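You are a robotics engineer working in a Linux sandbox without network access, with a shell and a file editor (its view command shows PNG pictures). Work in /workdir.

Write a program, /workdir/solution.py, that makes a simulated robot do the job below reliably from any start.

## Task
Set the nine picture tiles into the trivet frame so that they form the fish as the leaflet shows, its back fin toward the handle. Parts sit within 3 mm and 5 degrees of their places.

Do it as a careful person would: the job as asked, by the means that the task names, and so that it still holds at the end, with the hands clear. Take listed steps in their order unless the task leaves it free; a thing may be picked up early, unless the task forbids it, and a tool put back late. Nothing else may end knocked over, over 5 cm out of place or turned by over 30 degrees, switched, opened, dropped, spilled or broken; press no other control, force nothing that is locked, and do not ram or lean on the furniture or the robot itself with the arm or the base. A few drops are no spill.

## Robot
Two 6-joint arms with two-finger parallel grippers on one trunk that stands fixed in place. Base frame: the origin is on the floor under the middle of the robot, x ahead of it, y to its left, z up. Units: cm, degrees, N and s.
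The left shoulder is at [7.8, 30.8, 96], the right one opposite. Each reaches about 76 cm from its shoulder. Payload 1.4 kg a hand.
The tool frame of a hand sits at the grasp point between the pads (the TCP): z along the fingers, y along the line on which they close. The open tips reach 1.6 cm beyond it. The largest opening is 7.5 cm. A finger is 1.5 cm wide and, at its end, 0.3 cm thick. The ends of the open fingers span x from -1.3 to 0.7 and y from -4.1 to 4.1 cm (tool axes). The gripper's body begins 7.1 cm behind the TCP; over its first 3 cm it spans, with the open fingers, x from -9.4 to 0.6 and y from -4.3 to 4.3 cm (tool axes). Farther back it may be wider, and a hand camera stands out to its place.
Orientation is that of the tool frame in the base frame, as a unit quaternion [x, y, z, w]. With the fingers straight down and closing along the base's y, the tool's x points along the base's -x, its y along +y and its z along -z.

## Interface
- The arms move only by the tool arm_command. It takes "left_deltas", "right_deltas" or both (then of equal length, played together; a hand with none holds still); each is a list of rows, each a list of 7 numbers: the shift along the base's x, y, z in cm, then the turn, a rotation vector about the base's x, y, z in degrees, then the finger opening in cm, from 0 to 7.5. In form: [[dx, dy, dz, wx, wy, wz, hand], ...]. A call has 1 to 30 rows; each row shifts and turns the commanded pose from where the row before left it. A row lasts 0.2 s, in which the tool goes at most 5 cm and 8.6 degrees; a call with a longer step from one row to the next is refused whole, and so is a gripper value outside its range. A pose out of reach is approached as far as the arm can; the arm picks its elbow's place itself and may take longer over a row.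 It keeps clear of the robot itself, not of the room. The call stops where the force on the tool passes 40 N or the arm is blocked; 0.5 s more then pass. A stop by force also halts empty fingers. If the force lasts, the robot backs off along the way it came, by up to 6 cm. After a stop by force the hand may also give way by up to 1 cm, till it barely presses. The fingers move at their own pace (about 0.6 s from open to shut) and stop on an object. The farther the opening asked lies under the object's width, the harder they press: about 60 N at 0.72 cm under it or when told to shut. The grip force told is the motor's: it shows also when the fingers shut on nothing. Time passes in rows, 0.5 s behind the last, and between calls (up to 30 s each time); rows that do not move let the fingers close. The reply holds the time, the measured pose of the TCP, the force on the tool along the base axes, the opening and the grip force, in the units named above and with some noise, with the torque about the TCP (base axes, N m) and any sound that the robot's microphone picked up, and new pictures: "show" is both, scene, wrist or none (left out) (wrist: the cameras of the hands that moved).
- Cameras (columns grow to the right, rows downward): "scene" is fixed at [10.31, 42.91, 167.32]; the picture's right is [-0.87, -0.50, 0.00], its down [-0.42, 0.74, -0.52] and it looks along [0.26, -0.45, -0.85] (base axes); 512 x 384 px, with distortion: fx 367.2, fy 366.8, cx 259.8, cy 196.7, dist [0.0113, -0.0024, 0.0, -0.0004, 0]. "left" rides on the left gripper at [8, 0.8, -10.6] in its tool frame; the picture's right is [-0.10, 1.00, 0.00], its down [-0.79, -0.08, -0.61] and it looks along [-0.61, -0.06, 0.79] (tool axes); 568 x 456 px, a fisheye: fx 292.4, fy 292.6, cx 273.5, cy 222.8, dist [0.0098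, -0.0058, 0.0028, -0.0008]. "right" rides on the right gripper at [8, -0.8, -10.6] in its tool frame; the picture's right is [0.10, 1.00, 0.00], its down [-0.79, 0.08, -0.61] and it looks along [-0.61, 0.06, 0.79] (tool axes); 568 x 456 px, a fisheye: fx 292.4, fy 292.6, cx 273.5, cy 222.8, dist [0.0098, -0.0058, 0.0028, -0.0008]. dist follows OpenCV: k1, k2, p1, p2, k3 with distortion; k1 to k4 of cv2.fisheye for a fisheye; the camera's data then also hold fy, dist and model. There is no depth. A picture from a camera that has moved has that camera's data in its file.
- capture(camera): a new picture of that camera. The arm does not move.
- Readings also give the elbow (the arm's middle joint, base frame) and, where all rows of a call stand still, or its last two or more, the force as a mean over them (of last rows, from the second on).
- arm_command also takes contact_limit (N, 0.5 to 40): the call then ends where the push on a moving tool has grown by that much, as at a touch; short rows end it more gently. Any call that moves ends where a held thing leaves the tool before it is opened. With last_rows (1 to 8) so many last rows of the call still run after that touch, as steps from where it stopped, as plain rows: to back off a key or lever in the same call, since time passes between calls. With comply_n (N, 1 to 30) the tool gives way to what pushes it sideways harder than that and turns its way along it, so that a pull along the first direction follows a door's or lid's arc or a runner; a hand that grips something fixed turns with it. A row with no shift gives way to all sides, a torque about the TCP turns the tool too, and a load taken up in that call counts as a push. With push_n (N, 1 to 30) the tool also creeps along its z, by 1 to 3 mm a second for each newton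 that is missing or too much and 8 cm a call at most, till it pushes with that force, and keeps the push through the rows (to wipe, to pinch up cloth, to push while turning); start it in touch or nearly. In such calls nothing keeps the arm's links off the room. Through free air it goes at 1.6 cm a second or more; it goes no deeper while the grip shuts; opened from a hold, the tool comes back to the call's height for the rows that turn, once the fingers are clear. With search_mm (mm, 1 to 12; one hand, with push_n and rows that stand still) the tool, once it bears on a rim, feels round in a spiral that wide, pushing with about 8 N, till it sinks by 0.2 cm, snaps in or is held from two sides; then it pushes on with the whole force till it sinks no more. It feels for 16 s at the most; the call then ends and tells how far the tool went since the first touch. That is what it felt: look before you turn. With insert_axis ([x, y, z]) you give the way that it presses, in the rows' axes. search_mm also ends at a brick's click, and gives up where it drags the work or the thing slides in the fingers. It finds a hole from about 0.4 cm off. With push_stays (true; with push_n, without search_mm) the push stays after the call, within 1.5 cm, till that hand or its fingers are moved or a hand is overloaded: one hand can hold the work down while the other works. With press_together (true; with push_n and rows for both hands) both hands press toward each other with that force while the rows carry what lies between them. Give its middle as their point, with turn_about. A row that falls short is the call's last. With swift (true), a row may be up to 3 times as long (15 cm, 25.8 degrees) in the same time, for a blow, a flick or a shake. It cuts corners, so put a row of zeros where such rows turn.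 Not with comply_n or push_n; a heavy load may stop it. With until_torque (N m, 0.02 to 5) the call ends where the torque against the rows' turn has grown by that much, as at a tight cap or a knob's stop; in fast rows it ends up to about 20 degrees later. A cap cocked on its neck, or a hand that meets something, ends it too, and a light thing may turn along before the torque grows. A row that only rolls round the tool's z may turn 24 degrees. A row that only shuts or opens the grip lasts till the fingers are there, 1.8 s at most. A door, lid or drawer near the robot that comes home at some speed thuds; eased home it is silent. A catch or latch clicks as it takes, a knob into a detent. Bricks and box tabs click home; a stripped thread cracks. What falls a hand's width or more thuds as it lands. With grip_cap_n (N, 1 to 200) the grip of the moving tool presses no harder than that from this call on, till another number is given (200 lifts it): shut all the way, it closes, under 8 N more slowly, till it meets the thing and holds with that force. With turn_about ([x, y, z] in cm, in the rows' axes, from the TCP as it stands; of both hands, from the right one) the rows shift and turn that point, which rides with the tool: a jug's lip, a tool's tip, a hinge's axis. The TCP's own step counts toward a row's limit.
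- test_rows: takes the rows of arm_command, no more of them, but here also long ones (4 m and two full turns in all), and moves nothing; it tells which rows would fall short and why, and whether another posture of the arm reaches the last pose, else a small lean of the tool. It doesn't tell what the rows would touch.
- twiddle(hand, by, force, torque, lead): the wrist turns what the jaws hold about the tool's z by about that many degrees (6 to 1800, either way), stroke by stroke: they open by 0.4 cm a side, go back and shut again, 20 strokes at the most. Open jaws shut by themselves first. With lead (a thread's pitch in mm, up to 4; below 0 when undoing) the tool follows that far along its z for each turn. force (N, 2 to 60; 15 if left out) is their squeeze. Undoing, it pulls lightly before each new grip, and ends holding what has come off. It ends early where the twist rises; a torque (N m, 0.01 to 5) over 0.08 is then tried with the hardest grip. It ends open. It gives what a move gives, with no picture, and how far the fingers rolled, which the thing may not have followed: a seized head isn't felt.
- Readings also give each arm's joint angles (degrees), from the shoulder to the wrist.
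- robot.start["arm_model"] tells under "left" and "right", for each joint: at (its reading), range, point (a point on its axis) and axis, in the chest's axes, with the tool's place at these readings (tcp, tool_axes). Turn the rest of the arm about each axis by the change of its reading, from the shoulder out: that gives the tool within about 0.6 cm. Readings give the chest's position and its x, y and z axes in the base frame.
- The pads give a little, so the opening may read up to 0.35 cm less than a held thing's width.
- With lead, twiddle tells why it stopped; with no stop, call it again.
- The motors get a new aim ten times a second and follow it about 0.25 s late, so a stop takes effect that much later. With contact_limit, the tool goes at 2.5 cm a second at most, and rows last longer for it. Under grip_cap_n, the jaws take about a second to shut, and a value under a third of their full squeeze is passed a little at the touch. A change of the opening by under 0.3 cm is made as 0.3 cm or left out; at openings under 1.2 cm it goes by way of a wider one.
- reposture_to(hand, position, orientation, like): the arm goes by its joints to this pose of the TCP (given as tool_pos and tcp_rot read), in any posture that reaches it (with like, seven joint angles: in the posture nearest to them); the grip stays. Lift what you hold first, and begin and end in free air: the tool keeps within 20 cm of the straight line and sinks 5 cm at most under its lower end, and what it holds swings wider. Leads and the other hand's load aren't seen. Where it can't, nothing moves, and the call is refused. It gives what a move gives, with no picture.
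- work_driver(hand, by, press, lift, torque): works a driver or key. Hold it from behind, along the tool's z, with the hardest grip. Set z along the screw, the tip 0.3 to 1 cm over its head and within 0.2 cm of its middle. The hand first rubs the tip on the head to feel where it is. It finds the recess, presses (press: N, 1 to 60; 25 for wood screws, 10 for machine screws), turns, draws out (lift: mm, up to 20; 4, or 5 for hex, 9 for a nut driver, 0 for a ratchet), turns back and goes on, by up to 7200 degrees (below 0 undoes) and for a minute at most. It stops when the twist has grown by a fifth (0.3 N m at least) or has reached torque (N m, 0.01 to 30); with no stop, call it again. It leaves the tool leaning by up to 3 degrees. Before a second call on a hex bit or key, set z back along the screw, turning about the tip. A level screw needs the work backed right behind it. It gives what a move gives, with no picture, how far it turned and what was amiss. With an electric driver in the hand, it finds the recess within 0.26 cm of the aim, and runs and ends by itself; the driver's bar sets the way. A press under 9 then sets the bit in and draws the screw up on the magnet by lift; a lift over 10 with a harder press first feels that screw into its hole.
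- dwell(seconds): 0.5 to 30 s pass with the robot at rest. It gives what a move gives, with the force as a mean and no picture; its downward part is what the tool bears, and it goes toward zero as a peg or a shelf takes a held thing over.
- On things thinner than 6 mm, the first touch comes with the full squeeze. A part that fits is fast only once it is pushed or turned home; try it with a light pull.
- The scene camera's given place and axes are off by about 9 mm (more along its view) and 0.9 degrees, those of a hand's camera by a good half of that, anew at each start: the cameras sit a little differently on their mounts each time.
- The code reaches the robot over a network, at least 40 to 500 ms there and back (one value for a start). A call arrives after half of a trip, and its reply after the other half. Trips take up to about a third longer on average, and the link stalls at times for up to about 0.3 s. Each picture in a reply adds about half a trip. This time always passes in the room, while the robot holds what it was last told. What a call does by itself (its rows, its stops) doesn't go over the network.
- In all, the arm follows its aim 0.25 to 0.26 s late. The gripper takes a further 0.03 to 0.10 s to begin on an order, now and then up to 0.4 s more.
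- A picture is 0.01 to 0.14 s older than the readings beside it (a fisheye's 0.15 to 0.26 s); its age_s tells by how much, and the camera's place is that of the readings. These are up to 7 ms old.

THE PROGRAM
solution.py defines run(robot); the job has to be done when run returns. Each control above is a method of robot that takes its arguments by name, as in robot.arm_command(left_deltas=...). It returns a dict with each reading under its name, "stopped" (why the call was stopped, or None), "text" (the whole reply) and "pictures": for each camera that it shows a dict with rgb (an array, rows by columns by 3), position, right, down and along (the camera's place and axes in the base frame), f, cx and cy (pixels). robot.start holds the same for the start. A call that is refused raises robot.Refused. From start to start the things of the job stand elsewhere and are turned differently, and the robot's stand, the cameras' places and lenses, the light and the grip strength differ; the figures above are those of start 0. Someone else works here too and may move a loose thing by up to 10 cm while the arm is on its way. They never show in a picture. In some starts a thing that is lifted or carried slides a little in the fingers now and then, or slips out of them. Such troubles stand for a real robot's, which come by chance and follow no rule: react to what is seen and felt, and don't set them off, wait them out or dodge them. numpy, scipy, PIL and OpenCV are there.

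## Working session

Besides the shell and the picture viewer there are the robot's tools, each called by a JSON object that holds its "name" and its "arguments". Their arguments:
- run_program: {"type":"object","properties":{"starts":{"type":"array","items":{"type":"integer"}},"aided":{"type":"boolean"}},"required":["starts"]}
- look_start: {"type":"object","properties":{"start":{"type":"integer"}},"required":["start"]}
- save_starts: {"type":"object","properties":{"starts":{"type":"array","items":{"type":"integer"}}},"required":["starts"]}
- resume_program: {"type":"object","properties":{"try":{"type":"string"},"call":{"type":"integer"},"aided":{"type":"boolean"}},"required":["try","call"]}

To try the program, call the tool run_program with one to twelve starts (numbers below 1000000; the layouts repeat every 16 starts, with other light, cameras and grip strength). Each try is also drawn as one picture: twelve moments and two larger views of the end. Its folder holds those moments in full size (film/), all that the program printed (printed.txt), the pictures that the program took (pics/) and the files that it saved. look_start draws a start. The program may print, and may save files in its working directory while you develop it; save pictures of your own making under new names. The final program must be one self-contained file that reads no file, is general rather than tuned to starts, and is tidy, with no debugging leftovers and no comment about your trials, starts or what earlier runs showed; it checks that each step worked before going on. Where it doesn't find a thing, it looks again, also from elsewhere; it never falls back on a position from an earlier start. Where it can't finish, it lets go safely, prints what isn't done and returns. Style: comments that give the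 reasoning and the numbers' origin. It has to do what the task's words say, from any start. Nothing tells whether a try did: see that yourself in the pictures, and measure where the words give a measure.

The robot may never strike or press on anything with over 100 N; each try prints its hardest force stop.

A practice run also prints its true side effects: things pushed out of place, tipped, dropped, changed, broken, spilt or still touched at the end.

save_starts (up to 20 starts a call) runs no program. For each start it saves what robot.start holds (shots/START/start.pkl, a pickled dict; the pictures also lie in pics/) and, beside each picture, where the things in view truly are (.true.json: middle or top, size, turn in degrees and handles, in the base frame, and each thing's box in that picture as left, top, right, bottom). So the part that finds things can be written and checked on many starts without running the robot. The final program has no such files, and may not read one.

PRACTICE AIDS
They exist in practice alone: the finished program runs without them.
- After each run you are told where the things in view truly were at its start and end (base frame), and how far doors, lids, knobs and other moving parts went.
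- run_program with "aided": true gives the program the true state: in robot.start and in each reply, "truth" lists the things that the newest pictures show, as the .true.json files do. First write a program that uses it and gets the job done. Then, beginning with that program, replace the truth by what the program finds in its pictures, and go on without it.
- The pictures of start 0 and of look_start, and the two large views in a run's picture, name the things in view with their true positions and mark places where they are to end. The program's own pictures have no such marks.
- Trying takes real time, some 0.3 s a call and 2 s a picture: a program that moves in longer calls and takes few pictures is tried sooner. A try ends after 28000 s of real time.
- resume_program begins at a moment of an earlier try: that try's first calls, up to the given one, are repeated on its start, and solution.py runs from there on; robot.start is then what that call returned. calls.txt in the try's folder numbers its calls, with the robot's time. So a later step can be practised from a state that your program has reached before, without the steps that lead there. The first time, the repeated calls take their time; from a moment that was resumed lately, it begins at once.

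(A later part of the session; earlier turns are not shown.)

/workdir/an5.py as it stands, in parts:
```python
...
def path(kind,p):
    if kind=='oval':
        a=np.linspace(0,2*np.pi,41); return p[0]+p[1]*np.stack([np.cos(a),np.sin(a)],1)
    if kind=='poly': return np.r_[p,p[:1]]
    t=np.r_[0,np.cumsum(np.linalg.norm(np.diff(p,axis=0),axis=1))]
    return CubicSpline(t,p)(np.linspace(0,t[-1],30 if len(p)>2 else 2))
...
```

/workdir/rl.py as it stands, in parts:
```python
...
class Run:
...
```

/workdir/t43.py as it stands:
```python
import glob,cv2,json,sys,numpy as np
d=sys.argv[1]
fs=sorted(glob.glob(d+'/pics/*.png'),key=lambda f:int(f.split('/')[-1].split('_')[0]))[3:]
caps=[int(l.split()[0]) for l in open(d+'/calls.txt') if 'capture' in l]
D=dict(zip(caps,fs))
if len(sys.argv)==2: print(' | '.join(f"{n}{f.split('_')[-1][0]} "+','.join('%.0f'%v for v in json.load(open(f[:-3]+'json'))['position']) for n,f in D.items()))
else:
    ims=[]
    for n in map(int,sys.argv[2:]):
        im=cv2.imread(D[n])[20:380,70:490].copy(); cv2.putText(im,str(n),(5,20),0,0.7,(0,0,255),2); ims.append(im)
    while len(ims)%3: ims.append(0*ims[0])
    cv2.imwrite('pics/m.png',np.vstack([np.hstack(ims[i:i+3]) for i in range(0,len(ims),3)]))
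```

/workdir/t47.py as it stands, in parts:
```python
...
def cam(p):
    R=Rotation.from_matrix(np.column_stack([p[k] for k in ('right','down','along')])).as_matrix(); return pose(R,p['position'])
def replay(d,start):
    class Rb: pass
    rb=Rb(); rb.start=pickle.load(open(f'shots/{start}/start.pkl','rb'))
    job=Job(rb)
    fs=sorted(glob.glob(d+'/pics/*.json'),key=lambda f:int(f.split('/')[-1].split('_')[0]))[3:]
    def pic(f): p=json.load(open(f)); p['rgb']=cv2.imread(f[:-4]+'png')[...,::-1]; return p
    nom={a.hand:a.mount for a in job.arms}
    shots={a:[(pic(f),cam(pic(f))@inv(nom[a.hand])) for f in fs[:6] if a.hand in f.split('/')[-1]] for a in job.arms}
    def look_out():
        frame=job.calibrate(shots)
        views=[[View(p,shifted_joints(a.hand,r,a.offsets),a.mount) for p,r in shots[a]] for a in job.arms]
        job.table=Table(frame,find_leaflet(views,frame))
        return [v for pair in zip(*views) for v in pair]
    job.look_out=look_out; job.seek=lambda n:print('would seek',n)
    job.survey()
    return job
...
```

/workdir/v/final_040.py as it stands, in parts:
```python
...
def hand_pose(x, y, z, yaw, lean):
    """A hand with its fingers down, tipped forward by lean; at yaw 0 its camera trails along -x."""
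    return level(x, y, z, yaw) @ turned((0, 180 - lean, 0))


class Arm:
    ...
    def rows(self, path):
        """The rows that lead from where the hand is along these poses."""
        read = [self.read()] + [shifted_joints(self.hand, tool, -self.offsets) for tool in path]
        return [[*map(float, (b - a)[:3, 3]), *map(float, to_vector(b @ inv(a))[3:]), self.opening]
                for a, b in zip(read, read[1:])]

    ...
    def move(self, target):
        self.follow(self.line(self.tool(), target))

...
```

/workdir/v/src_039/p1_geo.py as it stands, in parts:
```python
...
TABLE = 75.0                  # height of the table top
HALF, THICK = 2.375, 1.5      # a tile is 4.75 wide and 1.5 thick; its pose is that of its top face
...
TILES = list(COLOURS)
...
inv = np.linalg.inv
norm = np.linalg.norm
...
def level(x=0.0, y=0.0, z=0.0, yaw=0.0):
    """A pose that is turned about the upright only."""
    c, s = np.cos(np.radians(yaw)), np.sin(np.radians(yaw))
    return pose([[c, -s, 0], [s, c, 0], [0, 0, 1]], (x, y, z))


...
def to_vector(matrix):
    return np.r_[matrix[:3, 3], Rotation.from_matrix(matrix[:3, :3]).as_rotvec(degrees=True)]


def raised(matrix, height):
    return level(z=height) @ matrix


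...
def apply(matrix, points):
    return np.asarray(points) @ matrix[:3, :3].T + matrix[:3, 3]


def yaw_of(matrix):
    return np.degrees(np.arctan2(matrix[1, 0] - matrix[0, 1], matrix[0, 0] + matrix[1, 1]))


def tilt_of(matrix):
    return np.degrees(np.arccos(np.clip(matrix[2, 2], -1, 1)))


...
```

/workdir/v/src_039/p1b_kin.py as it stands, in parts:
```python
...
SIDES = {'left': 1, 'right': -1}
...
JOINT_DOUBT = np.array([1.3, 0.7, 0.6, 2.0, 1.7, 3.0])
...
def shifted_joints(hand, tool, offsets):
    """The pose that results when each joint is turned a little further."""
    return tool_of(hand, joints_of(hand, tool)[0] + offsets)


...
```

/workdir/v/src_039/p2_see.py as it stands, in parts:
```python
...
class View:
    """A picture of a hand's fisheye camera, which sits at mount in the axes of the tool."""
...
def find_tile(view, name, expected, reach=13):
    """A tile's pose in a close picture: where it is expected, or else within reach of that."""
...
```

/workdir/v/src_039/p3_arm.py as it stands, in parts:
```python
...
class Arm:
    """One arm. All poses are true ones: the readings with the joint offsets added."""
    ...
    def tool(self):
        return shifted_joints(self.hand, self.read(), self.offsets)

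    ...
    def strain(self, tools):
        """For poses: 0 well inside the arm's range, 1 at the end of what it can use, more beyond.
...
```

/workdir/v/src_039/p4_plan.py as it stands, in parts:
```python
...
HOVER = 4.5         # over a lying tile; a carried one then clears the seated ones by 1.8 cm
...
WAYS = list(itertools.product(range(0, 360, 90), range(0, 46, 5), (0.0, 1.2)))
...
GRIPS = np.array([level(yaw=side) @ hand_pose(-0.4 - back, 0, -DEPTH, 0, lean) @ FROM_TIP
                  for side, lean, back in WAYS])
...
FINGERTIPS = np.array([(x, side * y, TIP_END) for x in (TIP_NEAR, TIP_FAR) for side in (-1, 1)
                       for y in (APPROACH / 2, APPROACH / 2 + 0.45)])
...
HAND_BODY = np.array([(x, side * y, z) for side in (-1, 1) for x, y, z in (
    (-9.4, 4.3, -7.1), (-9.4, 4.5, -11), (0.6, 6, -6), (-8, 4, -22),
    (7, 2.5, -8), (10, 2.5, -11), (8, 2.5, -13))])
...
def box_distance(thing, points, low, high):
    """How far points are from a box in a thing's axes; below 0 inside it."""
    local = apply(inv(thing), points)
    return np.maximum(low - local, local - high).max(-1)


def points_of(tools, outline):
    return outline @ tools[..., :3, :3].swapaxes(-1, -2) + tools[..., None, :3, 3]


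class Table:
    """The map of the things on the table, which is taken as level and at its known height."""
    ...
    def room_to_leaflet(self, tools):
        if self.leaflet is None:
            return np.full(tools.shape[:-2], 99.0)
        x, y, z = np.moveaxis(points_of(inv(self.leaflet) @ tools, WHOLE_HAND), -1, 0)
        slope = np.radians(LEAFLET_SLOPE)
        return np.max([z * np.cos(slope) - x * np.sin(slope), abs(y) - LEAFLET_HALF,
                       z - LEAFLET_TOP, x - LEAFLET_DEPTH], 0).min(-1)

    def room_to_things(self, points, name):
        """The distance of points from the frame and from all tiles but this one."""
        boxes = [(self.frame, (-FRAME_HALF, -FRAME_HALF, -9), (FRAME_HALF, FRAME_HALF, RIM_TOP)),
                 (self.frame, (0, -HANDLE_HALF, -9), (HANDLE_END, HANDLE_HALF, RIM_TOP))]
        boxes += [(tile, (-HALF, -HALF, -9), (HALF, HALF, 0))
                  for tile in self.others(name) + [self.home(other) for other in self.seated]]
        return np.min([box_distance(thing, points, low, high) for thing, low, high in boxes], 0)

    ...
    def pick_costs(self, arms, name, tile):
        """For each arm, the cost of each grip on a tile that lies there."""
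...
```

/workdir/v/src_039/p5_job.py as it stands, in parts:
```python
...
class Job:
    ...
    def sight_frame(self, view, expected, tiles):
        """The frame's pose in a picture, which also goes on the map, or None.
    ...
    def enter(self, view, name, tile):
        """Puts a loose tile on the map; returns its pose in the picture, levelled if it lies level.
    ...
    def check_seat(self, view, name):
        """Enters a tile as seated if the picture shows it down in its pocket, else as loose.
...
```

View /workdir/pics/m.png

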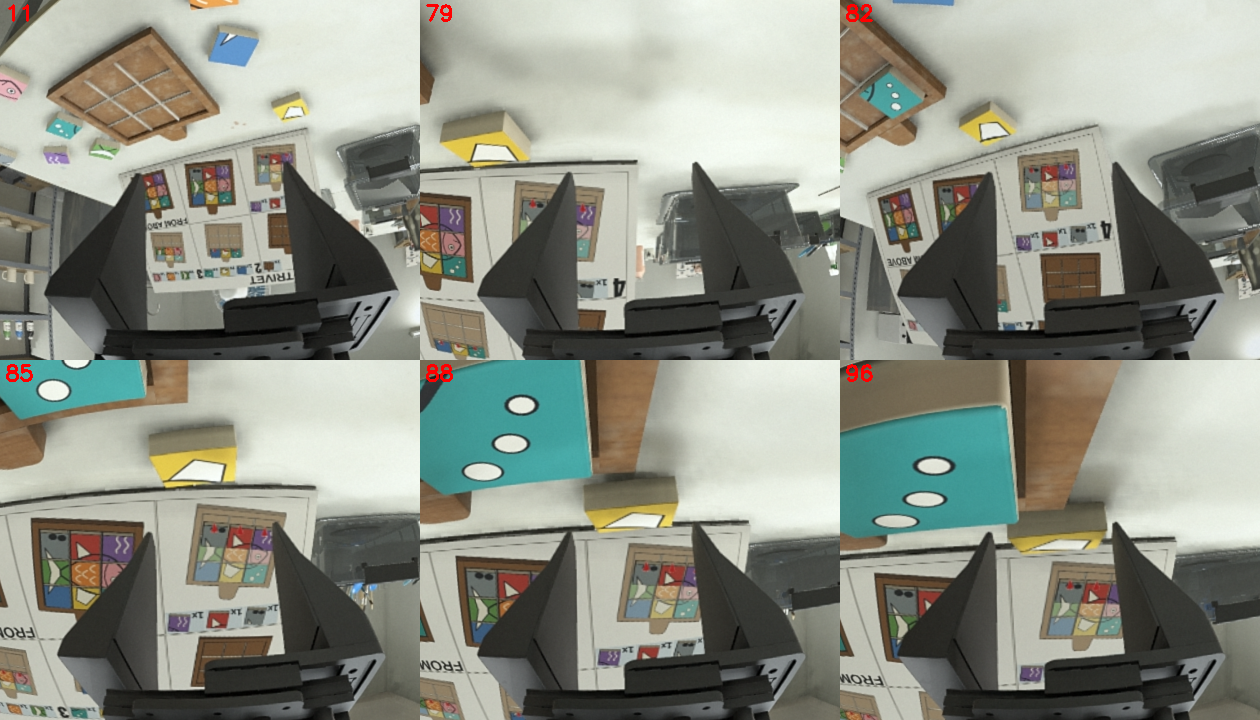

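```bash
cd /workdir && cat rl.py | head -80; ls; ls runs | wc -l
```

```text
# run-log helpers
import glob, pickle, json
for _f in sorted(glob.glob('/workdir/src/p[1-5]*.py')): exec(compile(open(_f).read(),_f,'exec'))
np.set_printoptions(precision=2, suppress=True, linewidth=220)
def note(*a, **k): pass
def cam(p): return pose(Rotation.from_matrix(np.column_stack([p['right'],p['down'],p['along']])).as_matrix(),p['position'])
def toolread(r,h): return pose(Rotation.from_quat(r[h+'_tcp_rot']).as_matrix(),r[h+'_tool_pos'])
def wrap(a): return (a+180)%360-180
class Run:
    def __init__(s, d):
        s.d = d; s.L = pickle.load(open(d + '/log.pkl', 'rb'))
        s.files = [f for f in sorted(glob.glob(d + '/pics/*.png'), key=lambda f: int(f.split('/')[-1].split('_')[0])) if not f.split('/')[-1].startswith('000')]
        s.caps = {}; rd = {}; k = 0; s.offsets = s.mounts = None
        for i, e in enumerate(s.L):
            if e['kind'] == 'calibrated': s.offsets, s.mounts = e['offsets'], e['mounts']
            if e['kind'] == 'call':
                rd = {**rd, **e['reply']}
                if e['call'] == 'capture':
                    h = e['args']['camera']; notes = []
                    for x in s.L[i+1:]:
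                        if x['kind'] == 'call': break
                        notes.append(x)
                    s.caps[e['n']] = dict(hand=h, file=s.files[k] if k < len(s.files) else None, pic=e['reply']['pictures'][h], rd=rd, notes=notes, truth=e['reply'].get('truth')); k += 1
    def tool(s, n):
        c = s.caps[n]; return shifted_joints(c['hand'], toolread(c['rd'], c['hand']), s.offsets[c['hand']])
    def view(s, n):
        c = s.caps[n]; p = dict(c['pic']); p['rgb'] = cv2.imread(c['file'])[..., ::-1]
        return View(p, s.tool(n), s.mounts[c['hand']], c['rd'][c['hand']+'_opening'])
    def note(s, n, kind):
        return next((x for x in s.caps[n]['notes'] if x['kind'] == kind), None)
    def truth(s, n, name):
        return next((t for t in s.caps[n]['truth'] or [] if name in t['name']), None)
def canvas(view, z=2): return cv2.resize(np.clip(view.rgb * view.white, 0, 255).astype(np.uint8)[..., ::-1], None, fx=z, fy=z, interpolation=cv2.INTER_CUBIC).copy()
def dots(im, px, col, z=2, r=1):
    for p in px: cv2.circle(im, tuple(np.round((np.asarray(p) + 0.5) * z * 16 - 8).astype(int)), r * 16, col, -1, cv2.LINE_AA, 4)
__pycache__
an1.py
an2.py
an3.py
an4.py
an5.py
an6.py
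brief.py
build.sh
data.py
ed.py
exp1.py
exp_base.py
geo.py
kin.py
lag.py
layouts.pkl
lib.py
m2.py
m3.py
montage.py
pics
rl.py
runs
shots
show.py
solution.py
src
start0
t0.py
t1.py
t10.py
t11.py
t12.py
t13.py
t14.py
t2.py
t20.py
t21.py
t22.py
t23.py
t24.py
t25.py
t26.py
t27.py
t28.py
t29.py
t3.py
t30.py
t31.py
t32.py
t33.py
t34.py
t35.py
t36.py
t37.py
t38.py
t39.py
t4.py
t40.py
t41.py
t42.py
t43.py
t44.py
t45.py
t46.py
t47.py
t5.py
t6.py
t7.py
t8.py
t9.py
v
107
```

```bash
cd /workdir && export OMP_NUM_THREADS=1 OPENBLAS_NUM_THREADS=1; cat t44.py t45.py | head -80; cat > t48.py <<'EOF'
# moves of untouched tiles, from the truth of aided runs
from rl import *
import os
for d in sorted(glob.glob('runs/*')):
    if not os.path.exists(d+'/log.pkl'): continue
    try: L=pickle.load(open(d+'/log.pkl','rb'))
    except Exception: continue
    last={}; touched=set()
    for e in L:
        if e['kind']!='call': continue
        r=e['reply']
        tr=r.get('truth') or []
        for t in tr:
            if 'tile' not in t['name'] and 'frame' not in t['name'] and 'leaflet' not in t['name']: continue
            p=np.array(t.get('middle')); n=t['name']; yaw=t.get('turn',t.get('turned'))
            if n in last and n not in touched and norm(p-last[n][0])>0.8:
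                touched.add(n)
                if abs(p[2]-last[n][0][2])<0.05 and norm(p-last[n][0])<12:
                    hp=[np.array(r[h+'_tool_pos']) for h in SIDES if h+'_tool_pos' in r]
                    if min(norm(x-p) for x in hp)>3: print(d[5:],n[:7],last[n][0][:2],'->',p[:2],'d',(p-last[n][0])[:2],'%.1f'%norm(p-last[n][0]),last[n][1],yaw,'t',r.get('t'))
            last[n]=(p,yaw)
EOF
python3 t48.py
```

```text
from t41 import *
P=Plain('runs/028_start404')
for n in (127,145,148):
    v=P.view(n,5.6); tool=P.read(n); pt=apply(tool,(2.5,0,17))
    print(n,pt)
    for name in TILES[2:]:
        b=find_tile(v,name,level(*pt[:2],TABLE+THICK),16)
        if b is not None: print('  ',name,b[:3,3],round(yaw_of(b)),'tilt',round(tilt_of(b),1),'match',round(fit_tile(v,name,b)[1],2))
    f=find_frame(v,level(36,12,75),['teal','yellow'],[]); print('   frame',None if f is None else (f[:3,3],yaw_of(f),tilt_of(f)))
from t41 import *
P=Plain('runs/028_start404'); st=Run('runs/029_start606').L[0]['reply']
class Rb: start=st
job=Job(Rb)
shots={a:[(P.pic(n),P.read(n)) for n in list(P.f)[:6] if P.hand(n)==a.hand] for a in job.arms}
frame=job.calibrate(shots); print(frame[:3,3],[a.offsets for a in job.arms])
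views=[[View(p,shifted_joints(a.hand,r,a.offsets),a.mount) for p,r in shots[a]] for a in job.arms]
job.table=T=Table(frame,find_leaflet(views,frame))
job.look_out=lambda:[v for pair in zip(*views) for v in pair]
job.survey(); print({k:v[:2,3] for k,v in T.loose.items()})
for n in ('teal','yellow'): del T.loose[n]; T.seated.append(n)
del T.loose['blue']
a=job.arms[0]
for n in (145,148):
    tool=shifted_joints('left',P.read(n),a.offsets); v=View(P.pic(n),tool,a.mount,5.6); point=apply(tool,(2.5,0,17))[:2]
    T.loose.pop('blue',None)
    f=job.sight_frame(v,T.frame,[]); print(n,point,'frame',None if f is None else (f[:3,3],yaw_of(f),tilt_of(f)))
    for other in job.missing():
        for h in (THICK,SEATED_TOP+0.5) if other=='blue' else (THICK,):
            t=find_tile(v,other,level(*point,TABLE+h),16)
            if t is not None:
                job.enter(v,other,t); print('  ',other,T.loose[other][:3,3],round(yaw_of(t)),round(tilt_of(T.loose[other]),1),round(fit_tile(v,other,t)[1],2)); break
    try: print(T.plan(job.arms,'blue',[('left',0)])[1:],T.dbg)
    except Trouble as e: print(e)Traceback (most recent call last):
  File "/workdir/t48.py", line 10, in <module>
    if e['kind']!='call': continue
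       ~^^^^^^^^
KeyError: 'kind'
```

```bash
cd /workdir && export OMP_NUM_THREADS=1 OPENBLAS_NUM_THREADS=1; sed -i "s/if e\['kind'\]!='call'/if not isinstance(e,dict) or e.get('kind')!='call'/" t48.py; python3 t48.py; cat t42.py | head -70
```

```text
from t41 import *
P=Plain('runs/028_start606')
for n in (86,89,98,102):
    v=P.view(n); tool=P.read(n)
    t=find_tile(v,'teal',level(46.5,11.5,77.5),5)
    y=find_tile(v,'yellow',level(tool[0,3],tool[1,3],tool[2,3]-0.9 if n<100 else 77.5),5)
    f=find_frame(v,t@inv(pocket('teal')),['teal'],[y])
    print(n,'teal',t[:3,3],round(yaw_of(t),1),'frame',f[:3,3],round(yaw_of(f),1),'yellow in pocket',to_vector(inv(f@pocket('yellow'))@y))Traceback (most recent call last):
  File "/workdir/t48.py", line 16, in <module>
    if n in last and n not in touched and norm(p-last[n][0])>0.8:
                                               ~^~~~~~~~~~~
TypeError: unsupported operand type(s) for -: 'NoneType' and 'NoneType'
```

```bash
cd /workdir && export OMP_NUM_THREADS=1 OPENBLAS_NUM_THREADS=1; python3 - <<'EOF'
import pickle,glob
for d in sorted(glob.glob('runs/*start32')):
    L=pickle.load(open(d+'/log.pkl','rb'))
    for e in L:
        if e['kind']=='call' and e['reply'].get('truth'):
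            print(d,e['reply']['truth'][:2]); break
EOF
grep -l "Monte\|made" t*.py; grep -n "layouts.pkl" *.py; cat t38.py | head -60
```

```text
runs/026_start32 [{'name': 'teal picture tile', 'centre': [56.1, -22.5, 75.7], 'size': [4.8, 4.8, 1.5], 'yaw': -172.0, 'tilt': 0, 'foot_top_z': [75.0, 76.5]}, {'name': 'yellow picture tile', 'centre': [54.9, 6.4, 75.7], 'size': [4.8, 4.8, 1.5], 'yaw': -72.0, 'tilt': 0, 'foot_top_z': [75.0, 76.5]}]
t39.py
t38.py:19:pickle.dump(lay,open('layouts.pkl','wb'))
t39.py:4:lay=pickle.load(open('layouts.pkl','rb')); R=Run('runs/026_start32'); start=R.L[0]['reply']
from rl import *
import sys
rows={}; lay=[]
for d in sorted(glob.glob('runs/02[67]_start*')):
    R=Run(d); T={}
    for e in R.L:
        if e['kind']=='call':
            for t in e['reply'].get('truth') or []:
                T.setdefault(t['name'],t)
            if e['n']>22: break
    tb=next(e for e in R.L if e['kind']=='table'); cal=next(e for e in R.L if e['kind']=='calibrated')
    f=T['trivet frame']['centre']
    lf=T.get('leaflet')
    print(d[-2:],f[:2],'leaflet',lf and (np.subtract(lf['centre'][:2],f[:2]),lf['yaw']),'seen',(tb['leaflet'][:2,3]-cal['frame'][:2,3]),round(yaw_of(tb['leaflet']),1),len(tb['spots']), 'spot x',tb['spots'][:,0].min().round()-f[0],'y',tb['spots'][:,1].min().round()-f[1],tb['spots'][:,1].max().round()-f[1])
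    lay.append(dict(frame=f,tiles={n:T[n+' picture tile'] for n in TILES},leaflet=tb['leaflet'],spots=tb['spots'],seen=cal['frame'],offsets=cal['offsets']))
    for n in TILES: rows.setdefault(n,[]).append(np.subtract(T[n+' picture tile']['centre'][:2],f[:2]))
for n in TILES:
    a=np.array(rows[n]); print(n,'mean',a.mean(0),'min',a.min(0),'max',a.max(0))
pickle.dump(lay,open('layouts.pkl','wb'))
md=[min(norm(np.subtract(a['centre'],b['centre'])) for a,b in itertools.combinations(l['tiles'].values(),2)) for l in lay]; print(np.round(md,1))
```

```bash
cd /workdir && export OMP_NUM_THREADS=1 OPENBLAS_NUM_THREADS=1; sed -i "s/t.get('middle')/t['centre']/; s/t.get('turn',t.get('turned'))/t['yaw']/" t48.py; python3 t48.py; cat t39.py
```

```text
010_start1 teal pi [ 39.3 -37. ] -> [ 43.6 -34.9] d [4.3 2.1] 4.8 119.0 117.0 t 32.6
015_start2 pink pi [ 44.9 -23.4] -> [ 39.7 -24.9] d [-5.2 -1.5] 5.4 65.0 64.0 t 155.3
022_start21 pink pi [ 38.8 -14.6] -> [ 33.4 -15.3] d [-5.4 -0.7] 5.4 150.0 149.0 t 273.4
023_start18 teal pi [ 36.4 -32.8] -> [ 34.1 -37.1] d [-2.3 -4.3] 4.9 -48.0 -49.0 t 44.3
023_start31 pink pi [ 42.7 -17.1] -> [ 37.8 -18.5] d [-4.9 -1.4] 5.1 97.0 96.0 t 212.4
026_start35 orange  [44.  34.7] -> [45.4 30.6] d [ 1.4 -4.1] 4.3 -46.0 -45.0 t 228.6
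027_start46 blue pi [34.5 23.7] -> [28.8 20.9] d [-5.7 -2.8] 6.4 -121.0 -119.0 t 123.6
# planner on made-up layouts
from rl import *
import sys, time
lay=pickle.load(open('layouts.pkl','rb')); R=Run('runs/026_start32'); start=R.L[0]['reply']
def mk(seed):
    rng=np.random.default_rng(seed); L=lay[rng.integers(16)]; M=lay[rng.integers(16)]
    f=np.array(L['frame'][:2]); frame=level(f[0]-1.8,f[1],TABLE,rng.normal(0,1))
    rel=inv(M['seen'])@M['leaflet']; leaflet=frame@rel@level(*rng.normal(0,1,2),0,rng.normal(0,3))
    T=Table(frame,leaflet)
    T.spots=L['spots']-L['seen'][:3,3]+frame[:3,3]
    T.spots=T.spots[box_distance(leaflet,T.spots,(0,-LEAFLET_HALF,-9),(99,LEAFLET_HALF,9))>5]
    for n in TILES:
        while True:
            K=lay[rng.integers(16)]; p=np.subtract(K['tiles'][n]['centre'][:2],K['frame'][:2])+rng.normal(0,2.5,2)+f
            P=np.array([[*p,TABLE+1]])
            if p[0]-f[0]<-16.5 or abs(p[1]-f[1])>40: continue
            if any(norm(t[:2,3]-p)<6.8 for t in T.loose.values()): continue
            if box_distance(frame,P,(-9,-9,-9),(9,9,9))[0]<4.5 or box_distance(leaflet,P,(0,-21,-9),(99,21,9))[0]<5: continue
            T.loose[n]=level(*p,TABLE+THICK,rng.uniform(0,360)); break
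    arms=[Arm(h,None,dict(start)) for h in SIDES]
    for a in arms: a.offsets=rng.normal(0,1,6)*JOINT_DOUBT
    return T,arms
def sim(seed):
    T,arms=mk(seed); out=[]; regrips=0
    for n in TILES:
        try:
            for k in range(5):
                arm,way,spot=T.plan(arms,n,[]); g=T.grips_on(T.loose[n])[way]
                a=raised(T.loose[n]@g,HOVER); b=raised((T.home(n) if spot is None else spot)@g,HOVER if spot is not None else HOVER-1)
                T.route(arm,mirrored(arm.hand,*PARKED),a); T.route(arm,a,b); T.route(arm,b,mirrored(arm.hand,*PARKED))
                if spot is None: break
                T.loose[n]=spot; regrips+=1
            else: raise Trouble('loops')
            del T.loose[n]; T.seated.append(n)
        except Trouble as t:
            p=T.loose[n]; out.append((n,str(t)[:14],p[:2,3].round(1),round(yaw_of(p)),'shoulder',round(min(norm(p[:2,3]-(7.8,s*30.8)) for s in (1,-1)),1),'leaflet',apply(inv(T.leaflet),p[:3,3])[:2].round(1),'near',round(min([norm((p-o)[:2,3]) for o in T.others(n)]+[99]),1),'frame',T.frame[:2,3]))
    return out,regrips
if __name__=='__main__':
    a,b=int(sys.argv[1]),int(sys.argv[2]); bad=0; t0=time.time(); rg=[]
    for s in range(a,b):
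        out,r=sim(s); bad+=bool(out); rg.append(r)
        for o in out: print(s,*o,flush=True)
    print('bad',bad,'of',b-a,'regrips',np.mean(rg),time.time()-t0)
```

```bash
cd /workdir && export OMP_NUM_THREADS=1 OPENBLAS_NUM_THREADS=1; cat > t49.py <<'EOF'
# planner when a tile of a real layout has been moved by someone
from rl import *
import sys, time
lay=pickle.load(open('layouts.pkl','rb')); R=Run('runs/026_start32'); start=R.L[0]['reply']
def mk(seed):
    rng=np.random.default_rng(seed); L=lay[seed%16]
    f=np.array(L['frame'][:2]); bias=np.r_[rng.normal(0.5,0.5),rng.normal(-0.3,0.4)]
    frame=level(f[0]-1.8+bias[0],f[1]+bias[1],TABLE,rng.normal(0,0.7))
    leaflet=frame@inv(L['seen'])@L['leaflet']@level(*rng.normal(0,0.3,2),0,rng.normal(0,1))
    T=Table(frame,leaflet); T.spots=L['spots']-L['seen'][:3,3]+frame[:3,3]
    k=rng.integers(6); name=TILES[k]; T.seated=TILES[:k]
    for n in TILES[k:]:
        t=L['tiles'][n]; T.loose[n]=level(*(t['centre'][:2]+bias),TABLE+THICK,t['yaw']+90)
    old=T.loose[name]
    sq=[(x,y,-0.5) for x in (-HALF,0,HALF) for y in (-HALF,0,HALF)]
    while True:
        a=rng.uniform(0,2*np.pi); new=level(*rng.uniform(4,9)*np.array([np.cos(a),np.sin(a)]))@old
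        P=apply(new,sq)
        if T.room_to_things(P,name).min()>0.5 and box_distance(leaflet,P,(0,-21,-9),(99,21,9)).min()>0.5 and new[0,3]-f[0]>-17: break
    T.loose[name]=new
    arms=[Arm(h,None,dict(start)) for h in SIDES]
    for a in arms: a.offsets=rng.normal(0,0.8,6)*JOINT_DOUBT
    return T,arms,name,old
if __name__=='__main__':
    a,b=int(sys.argv[1]),int(sys.argv[2]); bad=0
    for s in range(a,b):
        T,arms,n,old=mk(s); p=T.loose[n]
        pk=T.pick_costs(arms,n,p)
        if not np.isfinite(pk).any():
            bad+=1; sh=lambda p:round(min(norm(p[:2,3]-(7.8,s*30.8)) for s in (1,-1)),1)
            tools=p@GRIPS; fin=T.room_to_things(points_of(tools,FINGERTIPS),n).min(-1); body=T.room_to_things(points_of(tools,HAND_BODY),n).min(-1)
            st=np.min([np.maximum(x.strain(tools),x.strain(raised(tools,HOVER))) for x in arms],0); lf=T.room_to_leaflet(tools)
            print(s,s%16,n,p[:2,3].round(1),round(yaw_of(p)%90),'shoulder',sh(old),sh(p),'leaflet',apply(inv(T.leaflet),p[:3,3])[:2].round(1),'reach',(st<.85).sum(),(st<1).sum(),'+leaf',((st<.85)&(lf>.8)).sum(),'+fing',((st<.85)&(fin>.1)).sum(),'+body',((st<.85)&(body>.5)).sum(),flush=True)
    print('bad',bad,'of',b-a)
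EOF
python3 t49.py 0 1000
```

```text
290 2 yellow [72.6 13.9] 59 shoulder 60.3 67.0 leaflet [11.9 28. ] reach 0 0 +leaf 0 +fing 0 +body 0
304 0 blue [74.5  9.9] 2 shoulder 64.5 69.8 leaflet [11.3 29.3] reach 0 0 +leaf 0 +fing 0 +body 0
354 2 yellow [72.4 12.3] 59 shoulder 59.4 67.2 leaflet [12.9 26.8] reach 0 0 +leaf 0 +fing 0 +body 0
573 13 yellow [71.  12.2] 8 shoulder 60.1 65.9 leaflet [-3.5 14.7] reach 0 1 +leaf 0 +fing 0 +body 0
674 2 yellow [72.9 21. ] 59 shoulder 60.5 65.8 leaflet [12.7 35.5] reach 0 1 +leaf 0 +fing 0 +body 0
898 2 yellow [72.7 14.3] 59 shoulder 58.9 66.9 leaflet [14.1 28.6] reach 0 0 +leaf 0 +fing 0 +body 0
944 0 blue [77.2  5.6] 2 shoulder 65.0 73.8 leaflet [13.7 24.6] reach 0 0 +leaf 0 +fing 0 +body 0
bad 7 of 1000
```

```bash
cd /workdir && export OMP_NUM_THREADS=1 OPENBLAS_NUM_THREADS=1; cat > t50.py <<'EOF'
from t47 import *
d='runs/041_start717'
job=replay(d,717); T=job.table
fs=sorted(glob.glob(d+'/pics/*.json'),key=lambda f:int(f.split('/')[-1].split('_')[0]))[3:]
F=dict(zip([int(l.split()[0]) for l in open(d+'/calls.txt') if 'capture' in l],fs))
class Rb: start=pickle.load(open('shots/717/start.pkl','rb'))
nom={a.hand:a.mount for a in Job(Rb).arms}
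def view(n,op=6.3):
    f=F[n]; a=next(a for a in job.arms if a.hand in f.split('/')[-1]); p=json.load(open(f)); p['rgb']=cv2.imread(f[:-4]+'png')[...,::-1]
    return View(p,shifted_joints(a.hand,cam(p)@inv(nom[a.hand]),a.offsets),a.mount,op)
v=view(74); del T.loose['teal']; job.check_seat(v,'teal'); print(T.seated,to_vector(T.frame))
def report():
    n='yellow'; p=T.loose[n]; print(to_vector(p)); tools=p@GRIPS; a=job.arms[0]
    fin=T.room_to_things(points_of(tools,FINGERTIPS),n).min(-1); body=T.room_to_things(points_of(tools,HAND_BODY),n).min(-1)
    st=np.maximum(a.strain(tools),a.strain(raised(tools,HOVER))); lf=T.room_to_leaflet(tools)
    for k in np.where(st<1.05)[0]: print('   ',WAYS[k],'strain %.2f leaflet %.1f fingers %.1f body %.1f'%(st[k],lf[k],fin[k],body[k]))
for n in (79,82,85,88,96):
    v=view(n); t=find_tile(v,'yellow',T.loose['yellow'],12)
    if n==82: job.sight_frame(v,T.frame,[]); print('frame',to_vector(T.frame))
    print(n,'seen',to_vector(t),'tool',v.tool[:3,3],'tilt',tilt_of(v.tool),'cam',v.camera[:3,3]); job.enter(v,'yellow',t)
    if n<85: report()
    print('  body pts to things',T.room_to_things(apply(v.tool,HAND_BODY),'yellow').min(), 'leaflet',T.room_to_leaflet(v.tool[None]))
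EOF
python3 t50.py
```

```text
['teal'] [52.18 -3.57 75.    0.    0.   -0.61]
79 seen [  68.35    6.27   77.28    0.09   -0.72 -173.31] tool [64.31 15.58 81.89] tilt 140.42367258626587 cam [50.82 14.01 85.3 ]
[  68.35    6.27   76.5    -0.     -0.   -173.31]
    (180, 45, 1.2) strain 0.89 leaflet 6.6 fingers 4.1 body 0.6
  body pts to things 6.898186113265882 leaflet [11.22]
frame [52.34 -3.41 75.    0.    0.   -0.14]
82 seen [  68.04    6.56   77.34   -0.39   -0.25 -172.99] tool [58.46 17.71 91.93] tilt 150.53851689800655 cam [46.57 22.37 97.68]
[  68.04    6.56   76.5    -0.     -0.   -172.99]
    (180, 45, 1.2) strain 0.79 leaflet 6.9 fingers 4.1 body 0.6
  body pts to things 17.950637218495345 leaflet [21.5]
85 seen [  68.26    6.18   77.48    0.15   -0.84 -173.  ] tool [65.81  6.6  83.14] tilt 134.27274653029093 cam [52.01  5.31 85.08]
  body pts to things 6.148488992725774 leaflet [9.6]
88 seen [  68.44    6.15   77.49    0.26    0.76 -172.45] tool [66.02  5.8  79.96] tilt 135.02188354520158 cam [52.25  4.44 82.08]
  body pts to things 3.1645297767017837 leaflet [7.85]
96 seen [  69.11    6.51   77.41    0.67    0.27 -169.51] tool [66.64  5.91 78.43] tilt 135.01842639870657 cam [52.87  4.52 80.55]
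  body pts to things 1.6532785559145537 leaflet [6.6]
```

```bash
cd /workdir && export OMP_NUM_THREADS=1 OPENBLAS_NUM_THREADS=1; python3 t43.py runs/041_start716; grep -v "arm_command$\|dwell$\|capture$" runs/041_start716/calls.txt | head
```

```text
5l 19,28,109 | 8l 27,27,105 | 11l 27,19,102 | 15r 19,-28,109 | 18r 27,-27,104 | 21r 27,-20,102 | 25r 40,-13,91 | 28r 44,-7,90 | 32r 44,-7,88 | 37r 44,-7,86 | 43r 35,2,91 | 47r 35,2,89 | 52r 35,2,87 | 57r 35,2,89 | 63l 47,23,90 | 67l 47,23,88 | 71l 47,23,86 | 83r 20,21,92 | 86r 20,21,89 | 91r 20,21,87 | 97r 47,-12,92 | 101r 47,-12,89 | 110r 47,-12,88 | 114r 47,-12,88 | 118r 47,-12,90 | 122l 41,30,92 | 125l 41,30,90 | 129l 41,30,88 | 141r 21,19,93 | 144r 22,20,91 | 148r 22,20,89 | 152r 22,20,89 | 158r 47,-15,93 | 161r 47,-16,90 | 167r 47,-16,89 | 175r 47,-16,89 | 179r 47,-16,92 | 182r 33,-30,91 | 186r 33,-29,88 | 190r 33,-29,86 | 195r 31,2,91 | 199r 31,2,90 | 207r 31,2,88 | 214r 31,2,89 | 218r 31,2,91 | 223l 43,3,91 | 227l 43,2,88 | 231l 43,2,86 | 237l 42,7,91 | 242l 42,7,90 | 251l 42,7,89 | 259l 41,7,89 | 265l 41,7,89 | 269l 41,7,90 | 273r 43,-19,90 | 276r 44,-20,87 | 280r 44,-20,85 | 291r 50,-13,92 | 295r 50,-14,90 | 300r 50,-14,88 | 306r 42,-15,93 | 309r 42,-15,91 | 315r 41,-15,90 | 319r 42,-15,92 | 324l 32,-4,92 | 329r 31,-10,104 | 333l 22,-2,92 | 338l 22,-3,90 | 343l 22,-3,88 | 349l 28,3,92 | 353l 28,3,91 | 360l 28,3,90 | 367l 28,3,90 | 371l 28,3,90 | 375l 28,3,92 | 378l 32,6,92 | 382l 33,6,90 | 386l 32,6,88 | 392l 36,4,93 | 396l 36,5,92 | 404l 37,5,90 | 408l 37,5,92 | 412r 41,-32,92 | 416r 41,-32,89 | 422r 41,-32,87 | 428r 28,-9,93 | 432r 28,-9,91 | 437r 28,-9,90 | 441r 28,-9,92 | 444r 32,-11,102 | 447r 28,1,102
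```

```bash
cd /workdir && export OMP_NUM_THREADS=1 OPENBLAS_NUM_THREADS=1; sed -n 318,334p runs/041_start716/calls.txt; python3 t43.py runs/041_start716 319 324 329 333 444 447
```

```text
318 389.8 s dwell
319 389.9 s capture
320 391.4 s arm_command
321 394.9 s arm_command
322 399.7 s arm_command
323 400.8 s dwell
324 400.9 s capture
325 402.1 s arm_command
326 406.7 s arm_command
327 411.9 s arm_command
328 413.1 s dwell
329 413.2 s capture
330 422.1 s arm_command
331 426.1 s arm_command
332 427.2 s dwell
333 427.3 s capture
334 429.6 s arm_command
```

View /workdir/pics/m.png

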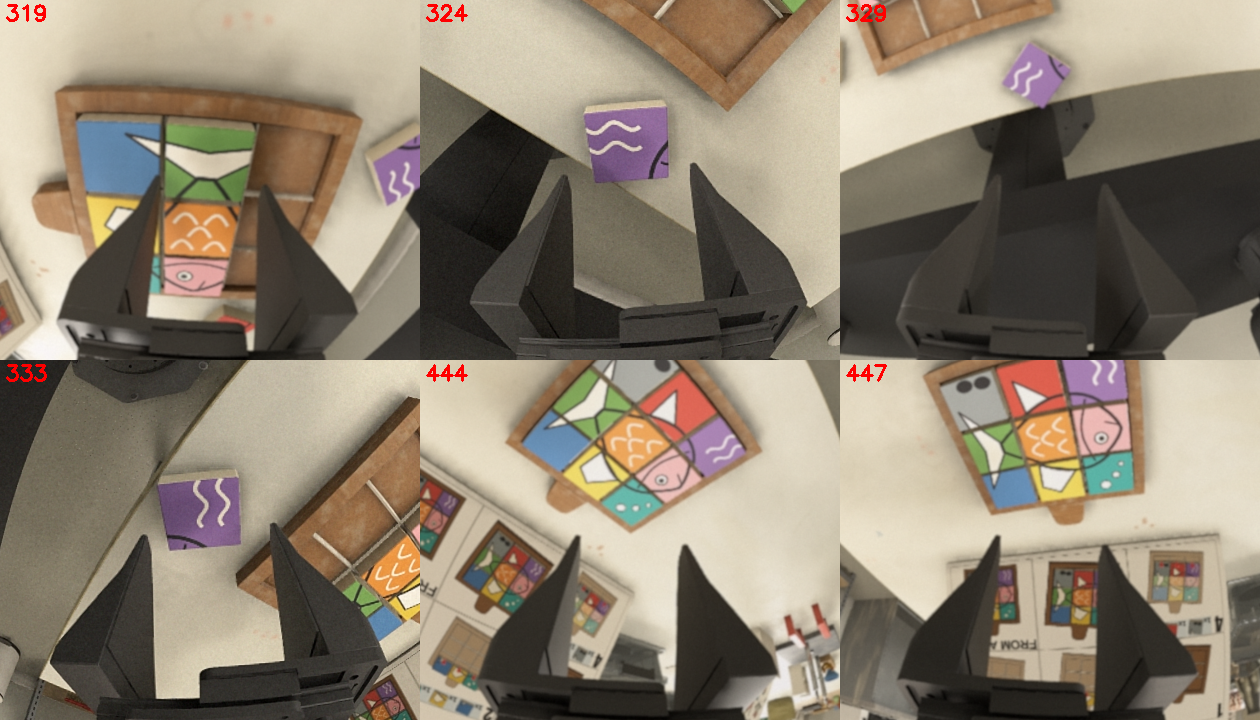

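```bash
cd /workdir && cat > solution.py <<'EOF'
def run(robot):
    s = robot.start
    print(s['left_tool_pos'], s['left_tcp_rot'], s['left_joint angles'])
    r = robot.test_rows(left_deltas=[[0, 0, -0.5, 0, 0, 0, 6.3]] * 12)
    print(r['text'][:1500])
    r = robot.arm_command(left_deltas=[[0, 0, -0.6, 0, 0, 0, 6.3]] * 5)
    print(r['text'][:700])
    print(r['left_tool_pos'])
EOF
```

```text
(no output)
```

{"name": "resume_program", "arguments": {"try": "runs/041_start716", "call": 324}}

```text
start 716: the program ran to its end; ended at 402 s after 2 calls; force stops 0; side effects: none; picture: runs/043_start716/film.png
truly, at the start (base frame, cm): teal picture tile middle [45.1, -22.8, 75.7], turned -154.0 degrees; yellow picture tile middle [54.1, 15.8, 75.7], turned 137.0 degrees; blue picture tile middle [45.7, 24.4, 75.7], turned 44.0 degrees; pink picture tile middle [36.4, -20.8, 75.7], turned -24.0 degrees; orange picture tile middle [45.9, 11.6, 75.7], turned 74.0 degrees; green picture tile middle [54.8, -23.1, 75.7], turned 69.0 degrees; purple picture tile middle [26.5, -9.0, 75.7], turned -138.0 degrees; red picture tile middle [36.5, 12.7, 75.7], turned 62.0 degrees; grey picture tile middle [48.7, -30.8, 75.7], turned -85.0 degrees; mould yoke middle [36.5, 52.0, 77.3], turned 0.0 degrees; mould yoke middle [43.0, 52.0, 77.3], turned 0.0 degrees; plaster mould half middle [52.1, 52.0, 80.2], turned 90.0 degrees; clamp bar middle [29.0, 70.0, 75.8], turned -90.0 degrees; trivet frame middle [42.8, -3.0, 75.8], turned -90.0 degrees
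truly, at the end (base frame, cm): teal picture tile middle [46.2, 2.3, 76.7], turned -90.0 degrees; yellow picture tile middle [46.2, -3.0, 76.7], turned -90.0 degrees; blue picture tile middle [46.1, -8.2, 76.7], turned -90.0 degrees; pink picture tile middle [41.0, 2.2, 76.7], turned -90.0 degrees; orange picture tile middle [41.0, -3.0, 76.7], turned -90.0 degrees; green picture tile middle [41.0, -8.2, 76.7], turned -90.0 degrees; purple picture tile middle [26.5, -9.0, 75.7], turned -138.0 degrees; red picture tile middle [36.5, 12.7, 75.7], turned 62.0 degrees; grey picture tile middle [48.7, -30.8, 75.7], turned -85.0 degrees; trivet frame middle [42.8, -3.0, 75.8], turned -90.0 degrees; leaflet middle [69.5, -3.1, 88.3], turned -91.0 degrees
truly, parts that move: spares box back clip turns from 0 (shut) to 120 (open) degrees: 0 at the start, 0 to 0 on the way, 0 at the end
[26.14, -9.06, 81.57] [0.929, 0.37, 0.008, -0.007] [68.4, 48.4, 0.0, 73.9, 58.5, 90.9, -68.2]
left hand would fall short: row 2, 3, 4, 5, 6, 7, 8, 9, 10, 11, 12 (row 2: the arm would meet the robot's body; short by 0.5 cm and 0.0 degrees; no clear posture reaches the last pose from here; it does with the tool turned by [11.0, 10.0, 0.0] degrees about the base axes)
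t: 402.1
left_tool_pos: [26.17, -9.0, 81.41]
left_tcp_rot: [0.929, 0.369, 0.008, -0.008]
left_ft_force: [0.8, -0.2, 0.0]
left_wrist_torque: [0.0, 0.06, -0.01]
left_opening: 6.31
left_grip_force: 0.2
left_joint angles: [68.3, 48.6, 0.0, 74.0, 58.3, 90.9, -68.3]
left_elbow: [14.0, 9.69, 113.49]
left hand out of reach, approached as far as the arm can: row 2 (row 2: the arm would meet the robot's body; short by 0.6 cm and 0.0 degrees)
right_tool_pos: [22.02, -46.95, 97.29]
right_tcp_rot: [0.159, 0.987, -0.013, 0.011]
right_ft_force: [-0.2, -0.5, -0.4]
right_wrist_torque: [0.02, -0.02, 0.01]
right_opening: 5.21
right_grip_force: 0.1
right_joint angles: [-41.9, -1.6, 0.0, 107.5, 72.1, 90.6, -23.5
[26.17, -9.0, 81.41]
```

```bash
cd /workdir && cp v/final_040.py solution.py && cat >> solution.py <<'EOF'


def run(robot):
    import pickle, re
    rd = dict(robot.start)
    rd['pictures'] = {'left': dict(right=[1, 0, 0], down=[0, 1, 0], along=[0, 0, 1], position=[0, 0, 0])}
    arm = Arm('left', robot, rd)
    arm.move(hand_pose(32, 12, 94, -20, 0))
    out = []
    rng = np.random.default_rng(0)
    while len(out) < 700:
        x, y, yaw, lean = rng.uniform(17, 31), rng.uniform(-28, 55), rng.uniform(0, 360), rng.choice([0, 0, 10, 20, 30])
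        top, low = hand_pose(x, y, 93, yaw, lean), hand_pose(x, y, 77, yaw, lean)
        if arm.strain(np.array([top, low])).max() > 0.85:
            continue
        line = arm.line(arm.tool(), top)
        path = list(line[np.unique(np.linspace(0, len(line) - 1, 10).round().astype(int))])
        n = len(path)
        path += [raised(top, -k) for k in range(1, 17)]
        try:
            text = robot.test_rows(left_deltas=arm.rows(path))['text']
        except robot.Refused as e:
            text = 'refused ' + str(e)
        out.append((x, y, yaw, lean, n, text[:400]))
    pickle.dump(out, open('keepout.pkl', 'wb'))
    print(out[:5])
EOF
```

```text
(no output)
```

{"name": "resume_program", "arguments": {"try": "runs/041_start716", "call": 324}}

```text
start 716: the program ran to its end; ended at 484 s after 701 calls; force stops 0; side effects: none; picture: runs/044_start716/film.png
truly, at the start (base frame, cm): teal picture tile middle [45.1, -22.8, 75.7], turned -154.0 degrees; yellow picture tile middle [54.1, 15.8, 75.7], turned 137.0 degrees; blue picture tile middle [45.7, 24.4, 75.7], turned 44.0 degrees; pink picture tile middle [36.4, -20.8, 75.7], turned -24.0 degrees; orange picture tile middle [45.9, 11.6, 75.7], turned 74.0 degrees; green picture tile middle [54.8, -23.1, 75.7], turned 69.0 degrees; purple picture tile middle [26.5, -9.0, 75.7], turned -138.0 degrees; red picture tile middle [36.5, 12.7, 75.7], turned 62.0 degrees; grey picture tile middle [48.7, -30.8, 75.7], turned -85.0 degrees; mould yoke middle [36.5, 52.0, 77.3], turned 0.0 degrees; mould yoke middle [43.0, 52.0, 77.3], turned 0.0 degrees; plaster mould half middle [52.1, 52.0, 80.2], turned 90.0 degrees; clamp bar middle [29.0, 70.0, 75.8], turned -90.0 degrees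; trivet frame middle [42.8, -3.0, 75.8], turned -90.0 degrees
truly, at the end (base frame, cm): teal picture tile middle [46.2, 2.3, 76.7], turned -90.0 degrees; yellow picture tile middle [46.2, -3.0, 76.7], turned -90.0 degrees; blue picture tile middle [46.1, -8.2, 76.7], turned -90.0 degrees; pink picture tile middle [41.0, 2.2, 76.7], turned -90.0 degrees; orange picture tile middle [41.0, -3.0, 76.7], turned -90.0 degrees; green picture tile middle [41.0, -8.2, 76.7], turned -90.0 degrees; purple picture tile middle [26.5, -9.0, 75.7], turned -138.0 degrees; red picture tile middle [36.5, 12.7, 75.7], turned 62.0 degrees; grey picture tile middle [48.7, -30.8, 75.7], turned -85.0 degrees; trivet frame middle [42.8, -3.0, 75.8], turned -90.0 degrees; leaflet middle [69.5, -3.1, 88.3], turned -91.0 degrees; mould yoke middle [43.0, 52.0, 77.3], turned 0.0 degrees
[(25.91746362250036, -5.607702757598766, 14.750468617030087, np.int64(0), 6, 'every row is in reach'), (27.212951853775976, 17.120874291630095, 336.62607256359655, np.int64(0), 3, 'every row is in reach'), (17.038339002382074, 43.16455495676826, 12.090807109967168, np.int64(30), 10, "left hand would fall short: row 6, 7, 8, 9, 10, 11, 12, 13, 14, 15, 16, 17, 18, 19, 20, 21, 22, 23, 24, 25, 26 (row 6: the arm would meet the robot's body; short by 0.9 cm and 1.0 degrees; no clear posture reaches the last pose from here)"), (21.195966467523387, 7.083039359405653, 10.195081612366668, np.int64(10), 6, 'every row is in reach'), (18.739965870993895, 27.66182641957132, 232.98822416673002, np.int64(0), 10, "left hand would fall short: row 10, 11, 12, 13, 14, 15, 16, 17, 18, 19, 20, 21, 22, 23, 24, 25, 26 (row 10: the arm would meet the robot's body; short by 0.8 cm and 4.0 degrees; no clear posture reaches the last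 pose from here)")]
```

```bash
cd /workdir && cp v/final_040.py solution.py; export OMP_NUM_THREADS=1 OPENBLAS_NUM_THREADS=1; cat > t51.py <<'EOF'
from rl import *
import re, collections
D=pickle.load(open('runs/044_start716/keepout.pkl','rb'))
rec=[]; why=collections.Counter()
for x,y,yaw,lean,n,text in D:
    if text.startswith('every'): z=None
    elif text.startswith('refused'): why['refused']+=1; continue
    else:
        rows=[int(k) for k in re.match(r'left hand would fall short: row ([\d, ]+)',text).group(1).replace(',',' ').split()]
        w=re.search(r'\(row \d+: ([^;]+);',text).group(1); why[w]+=1
        if rows[-1]!=n+16: z=None; why['only on the way']+=1
        else:
            k=n+16
            while k-1 in rows: k-=1
            z=93-max(k-n,0)      # first height that falls short
    rec.append((x,y,yaw,lean,z))
if __name__=='__main__':
    print(why,len(rec),sum(r[4] is None for r in rec))
    im=np.full((500,1300,3),255,np.uint8)
    for x,y,yaw,lean,z in rec:
        T=hand_pose(x,y,77,yaw,lean); P=apply(T,np.vstack([HAND_BODY])); p=P[P[:,0].argmin()]
        col=(0,160,0) if z is None else (0,0,255) if z<93 else (255,0,0)
        c=(int((60-p[1])*13),int((30-p[0])*18)); cv2.circle(im,c,3,col,-1)
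        if z is not None and z<93: cv2.putText(im,str(z),(c[0]+3,c[1]),0,0.33,col,1)
    for xx in range(5,30,5): cv2.line(im,(0,(30-xx)*18),(1300,(30-xx)*18),(200,200,200)); cv2.putText(im,str(xx),(0,(30-xx)*18),0,0.5,(0,0,0),1)
    for yy in range(-30,60,10): cv2.putText(im,str(yy),((60-yy)*13,490),0,0.5,(0,0,0),1)
    cv2.imwrite('pics/k.png',im)
EOF
python3 t51.py
```

```text
Counter({"the arm would meet the robot's body": 302, 'only on the way': 1}) 700 399
```

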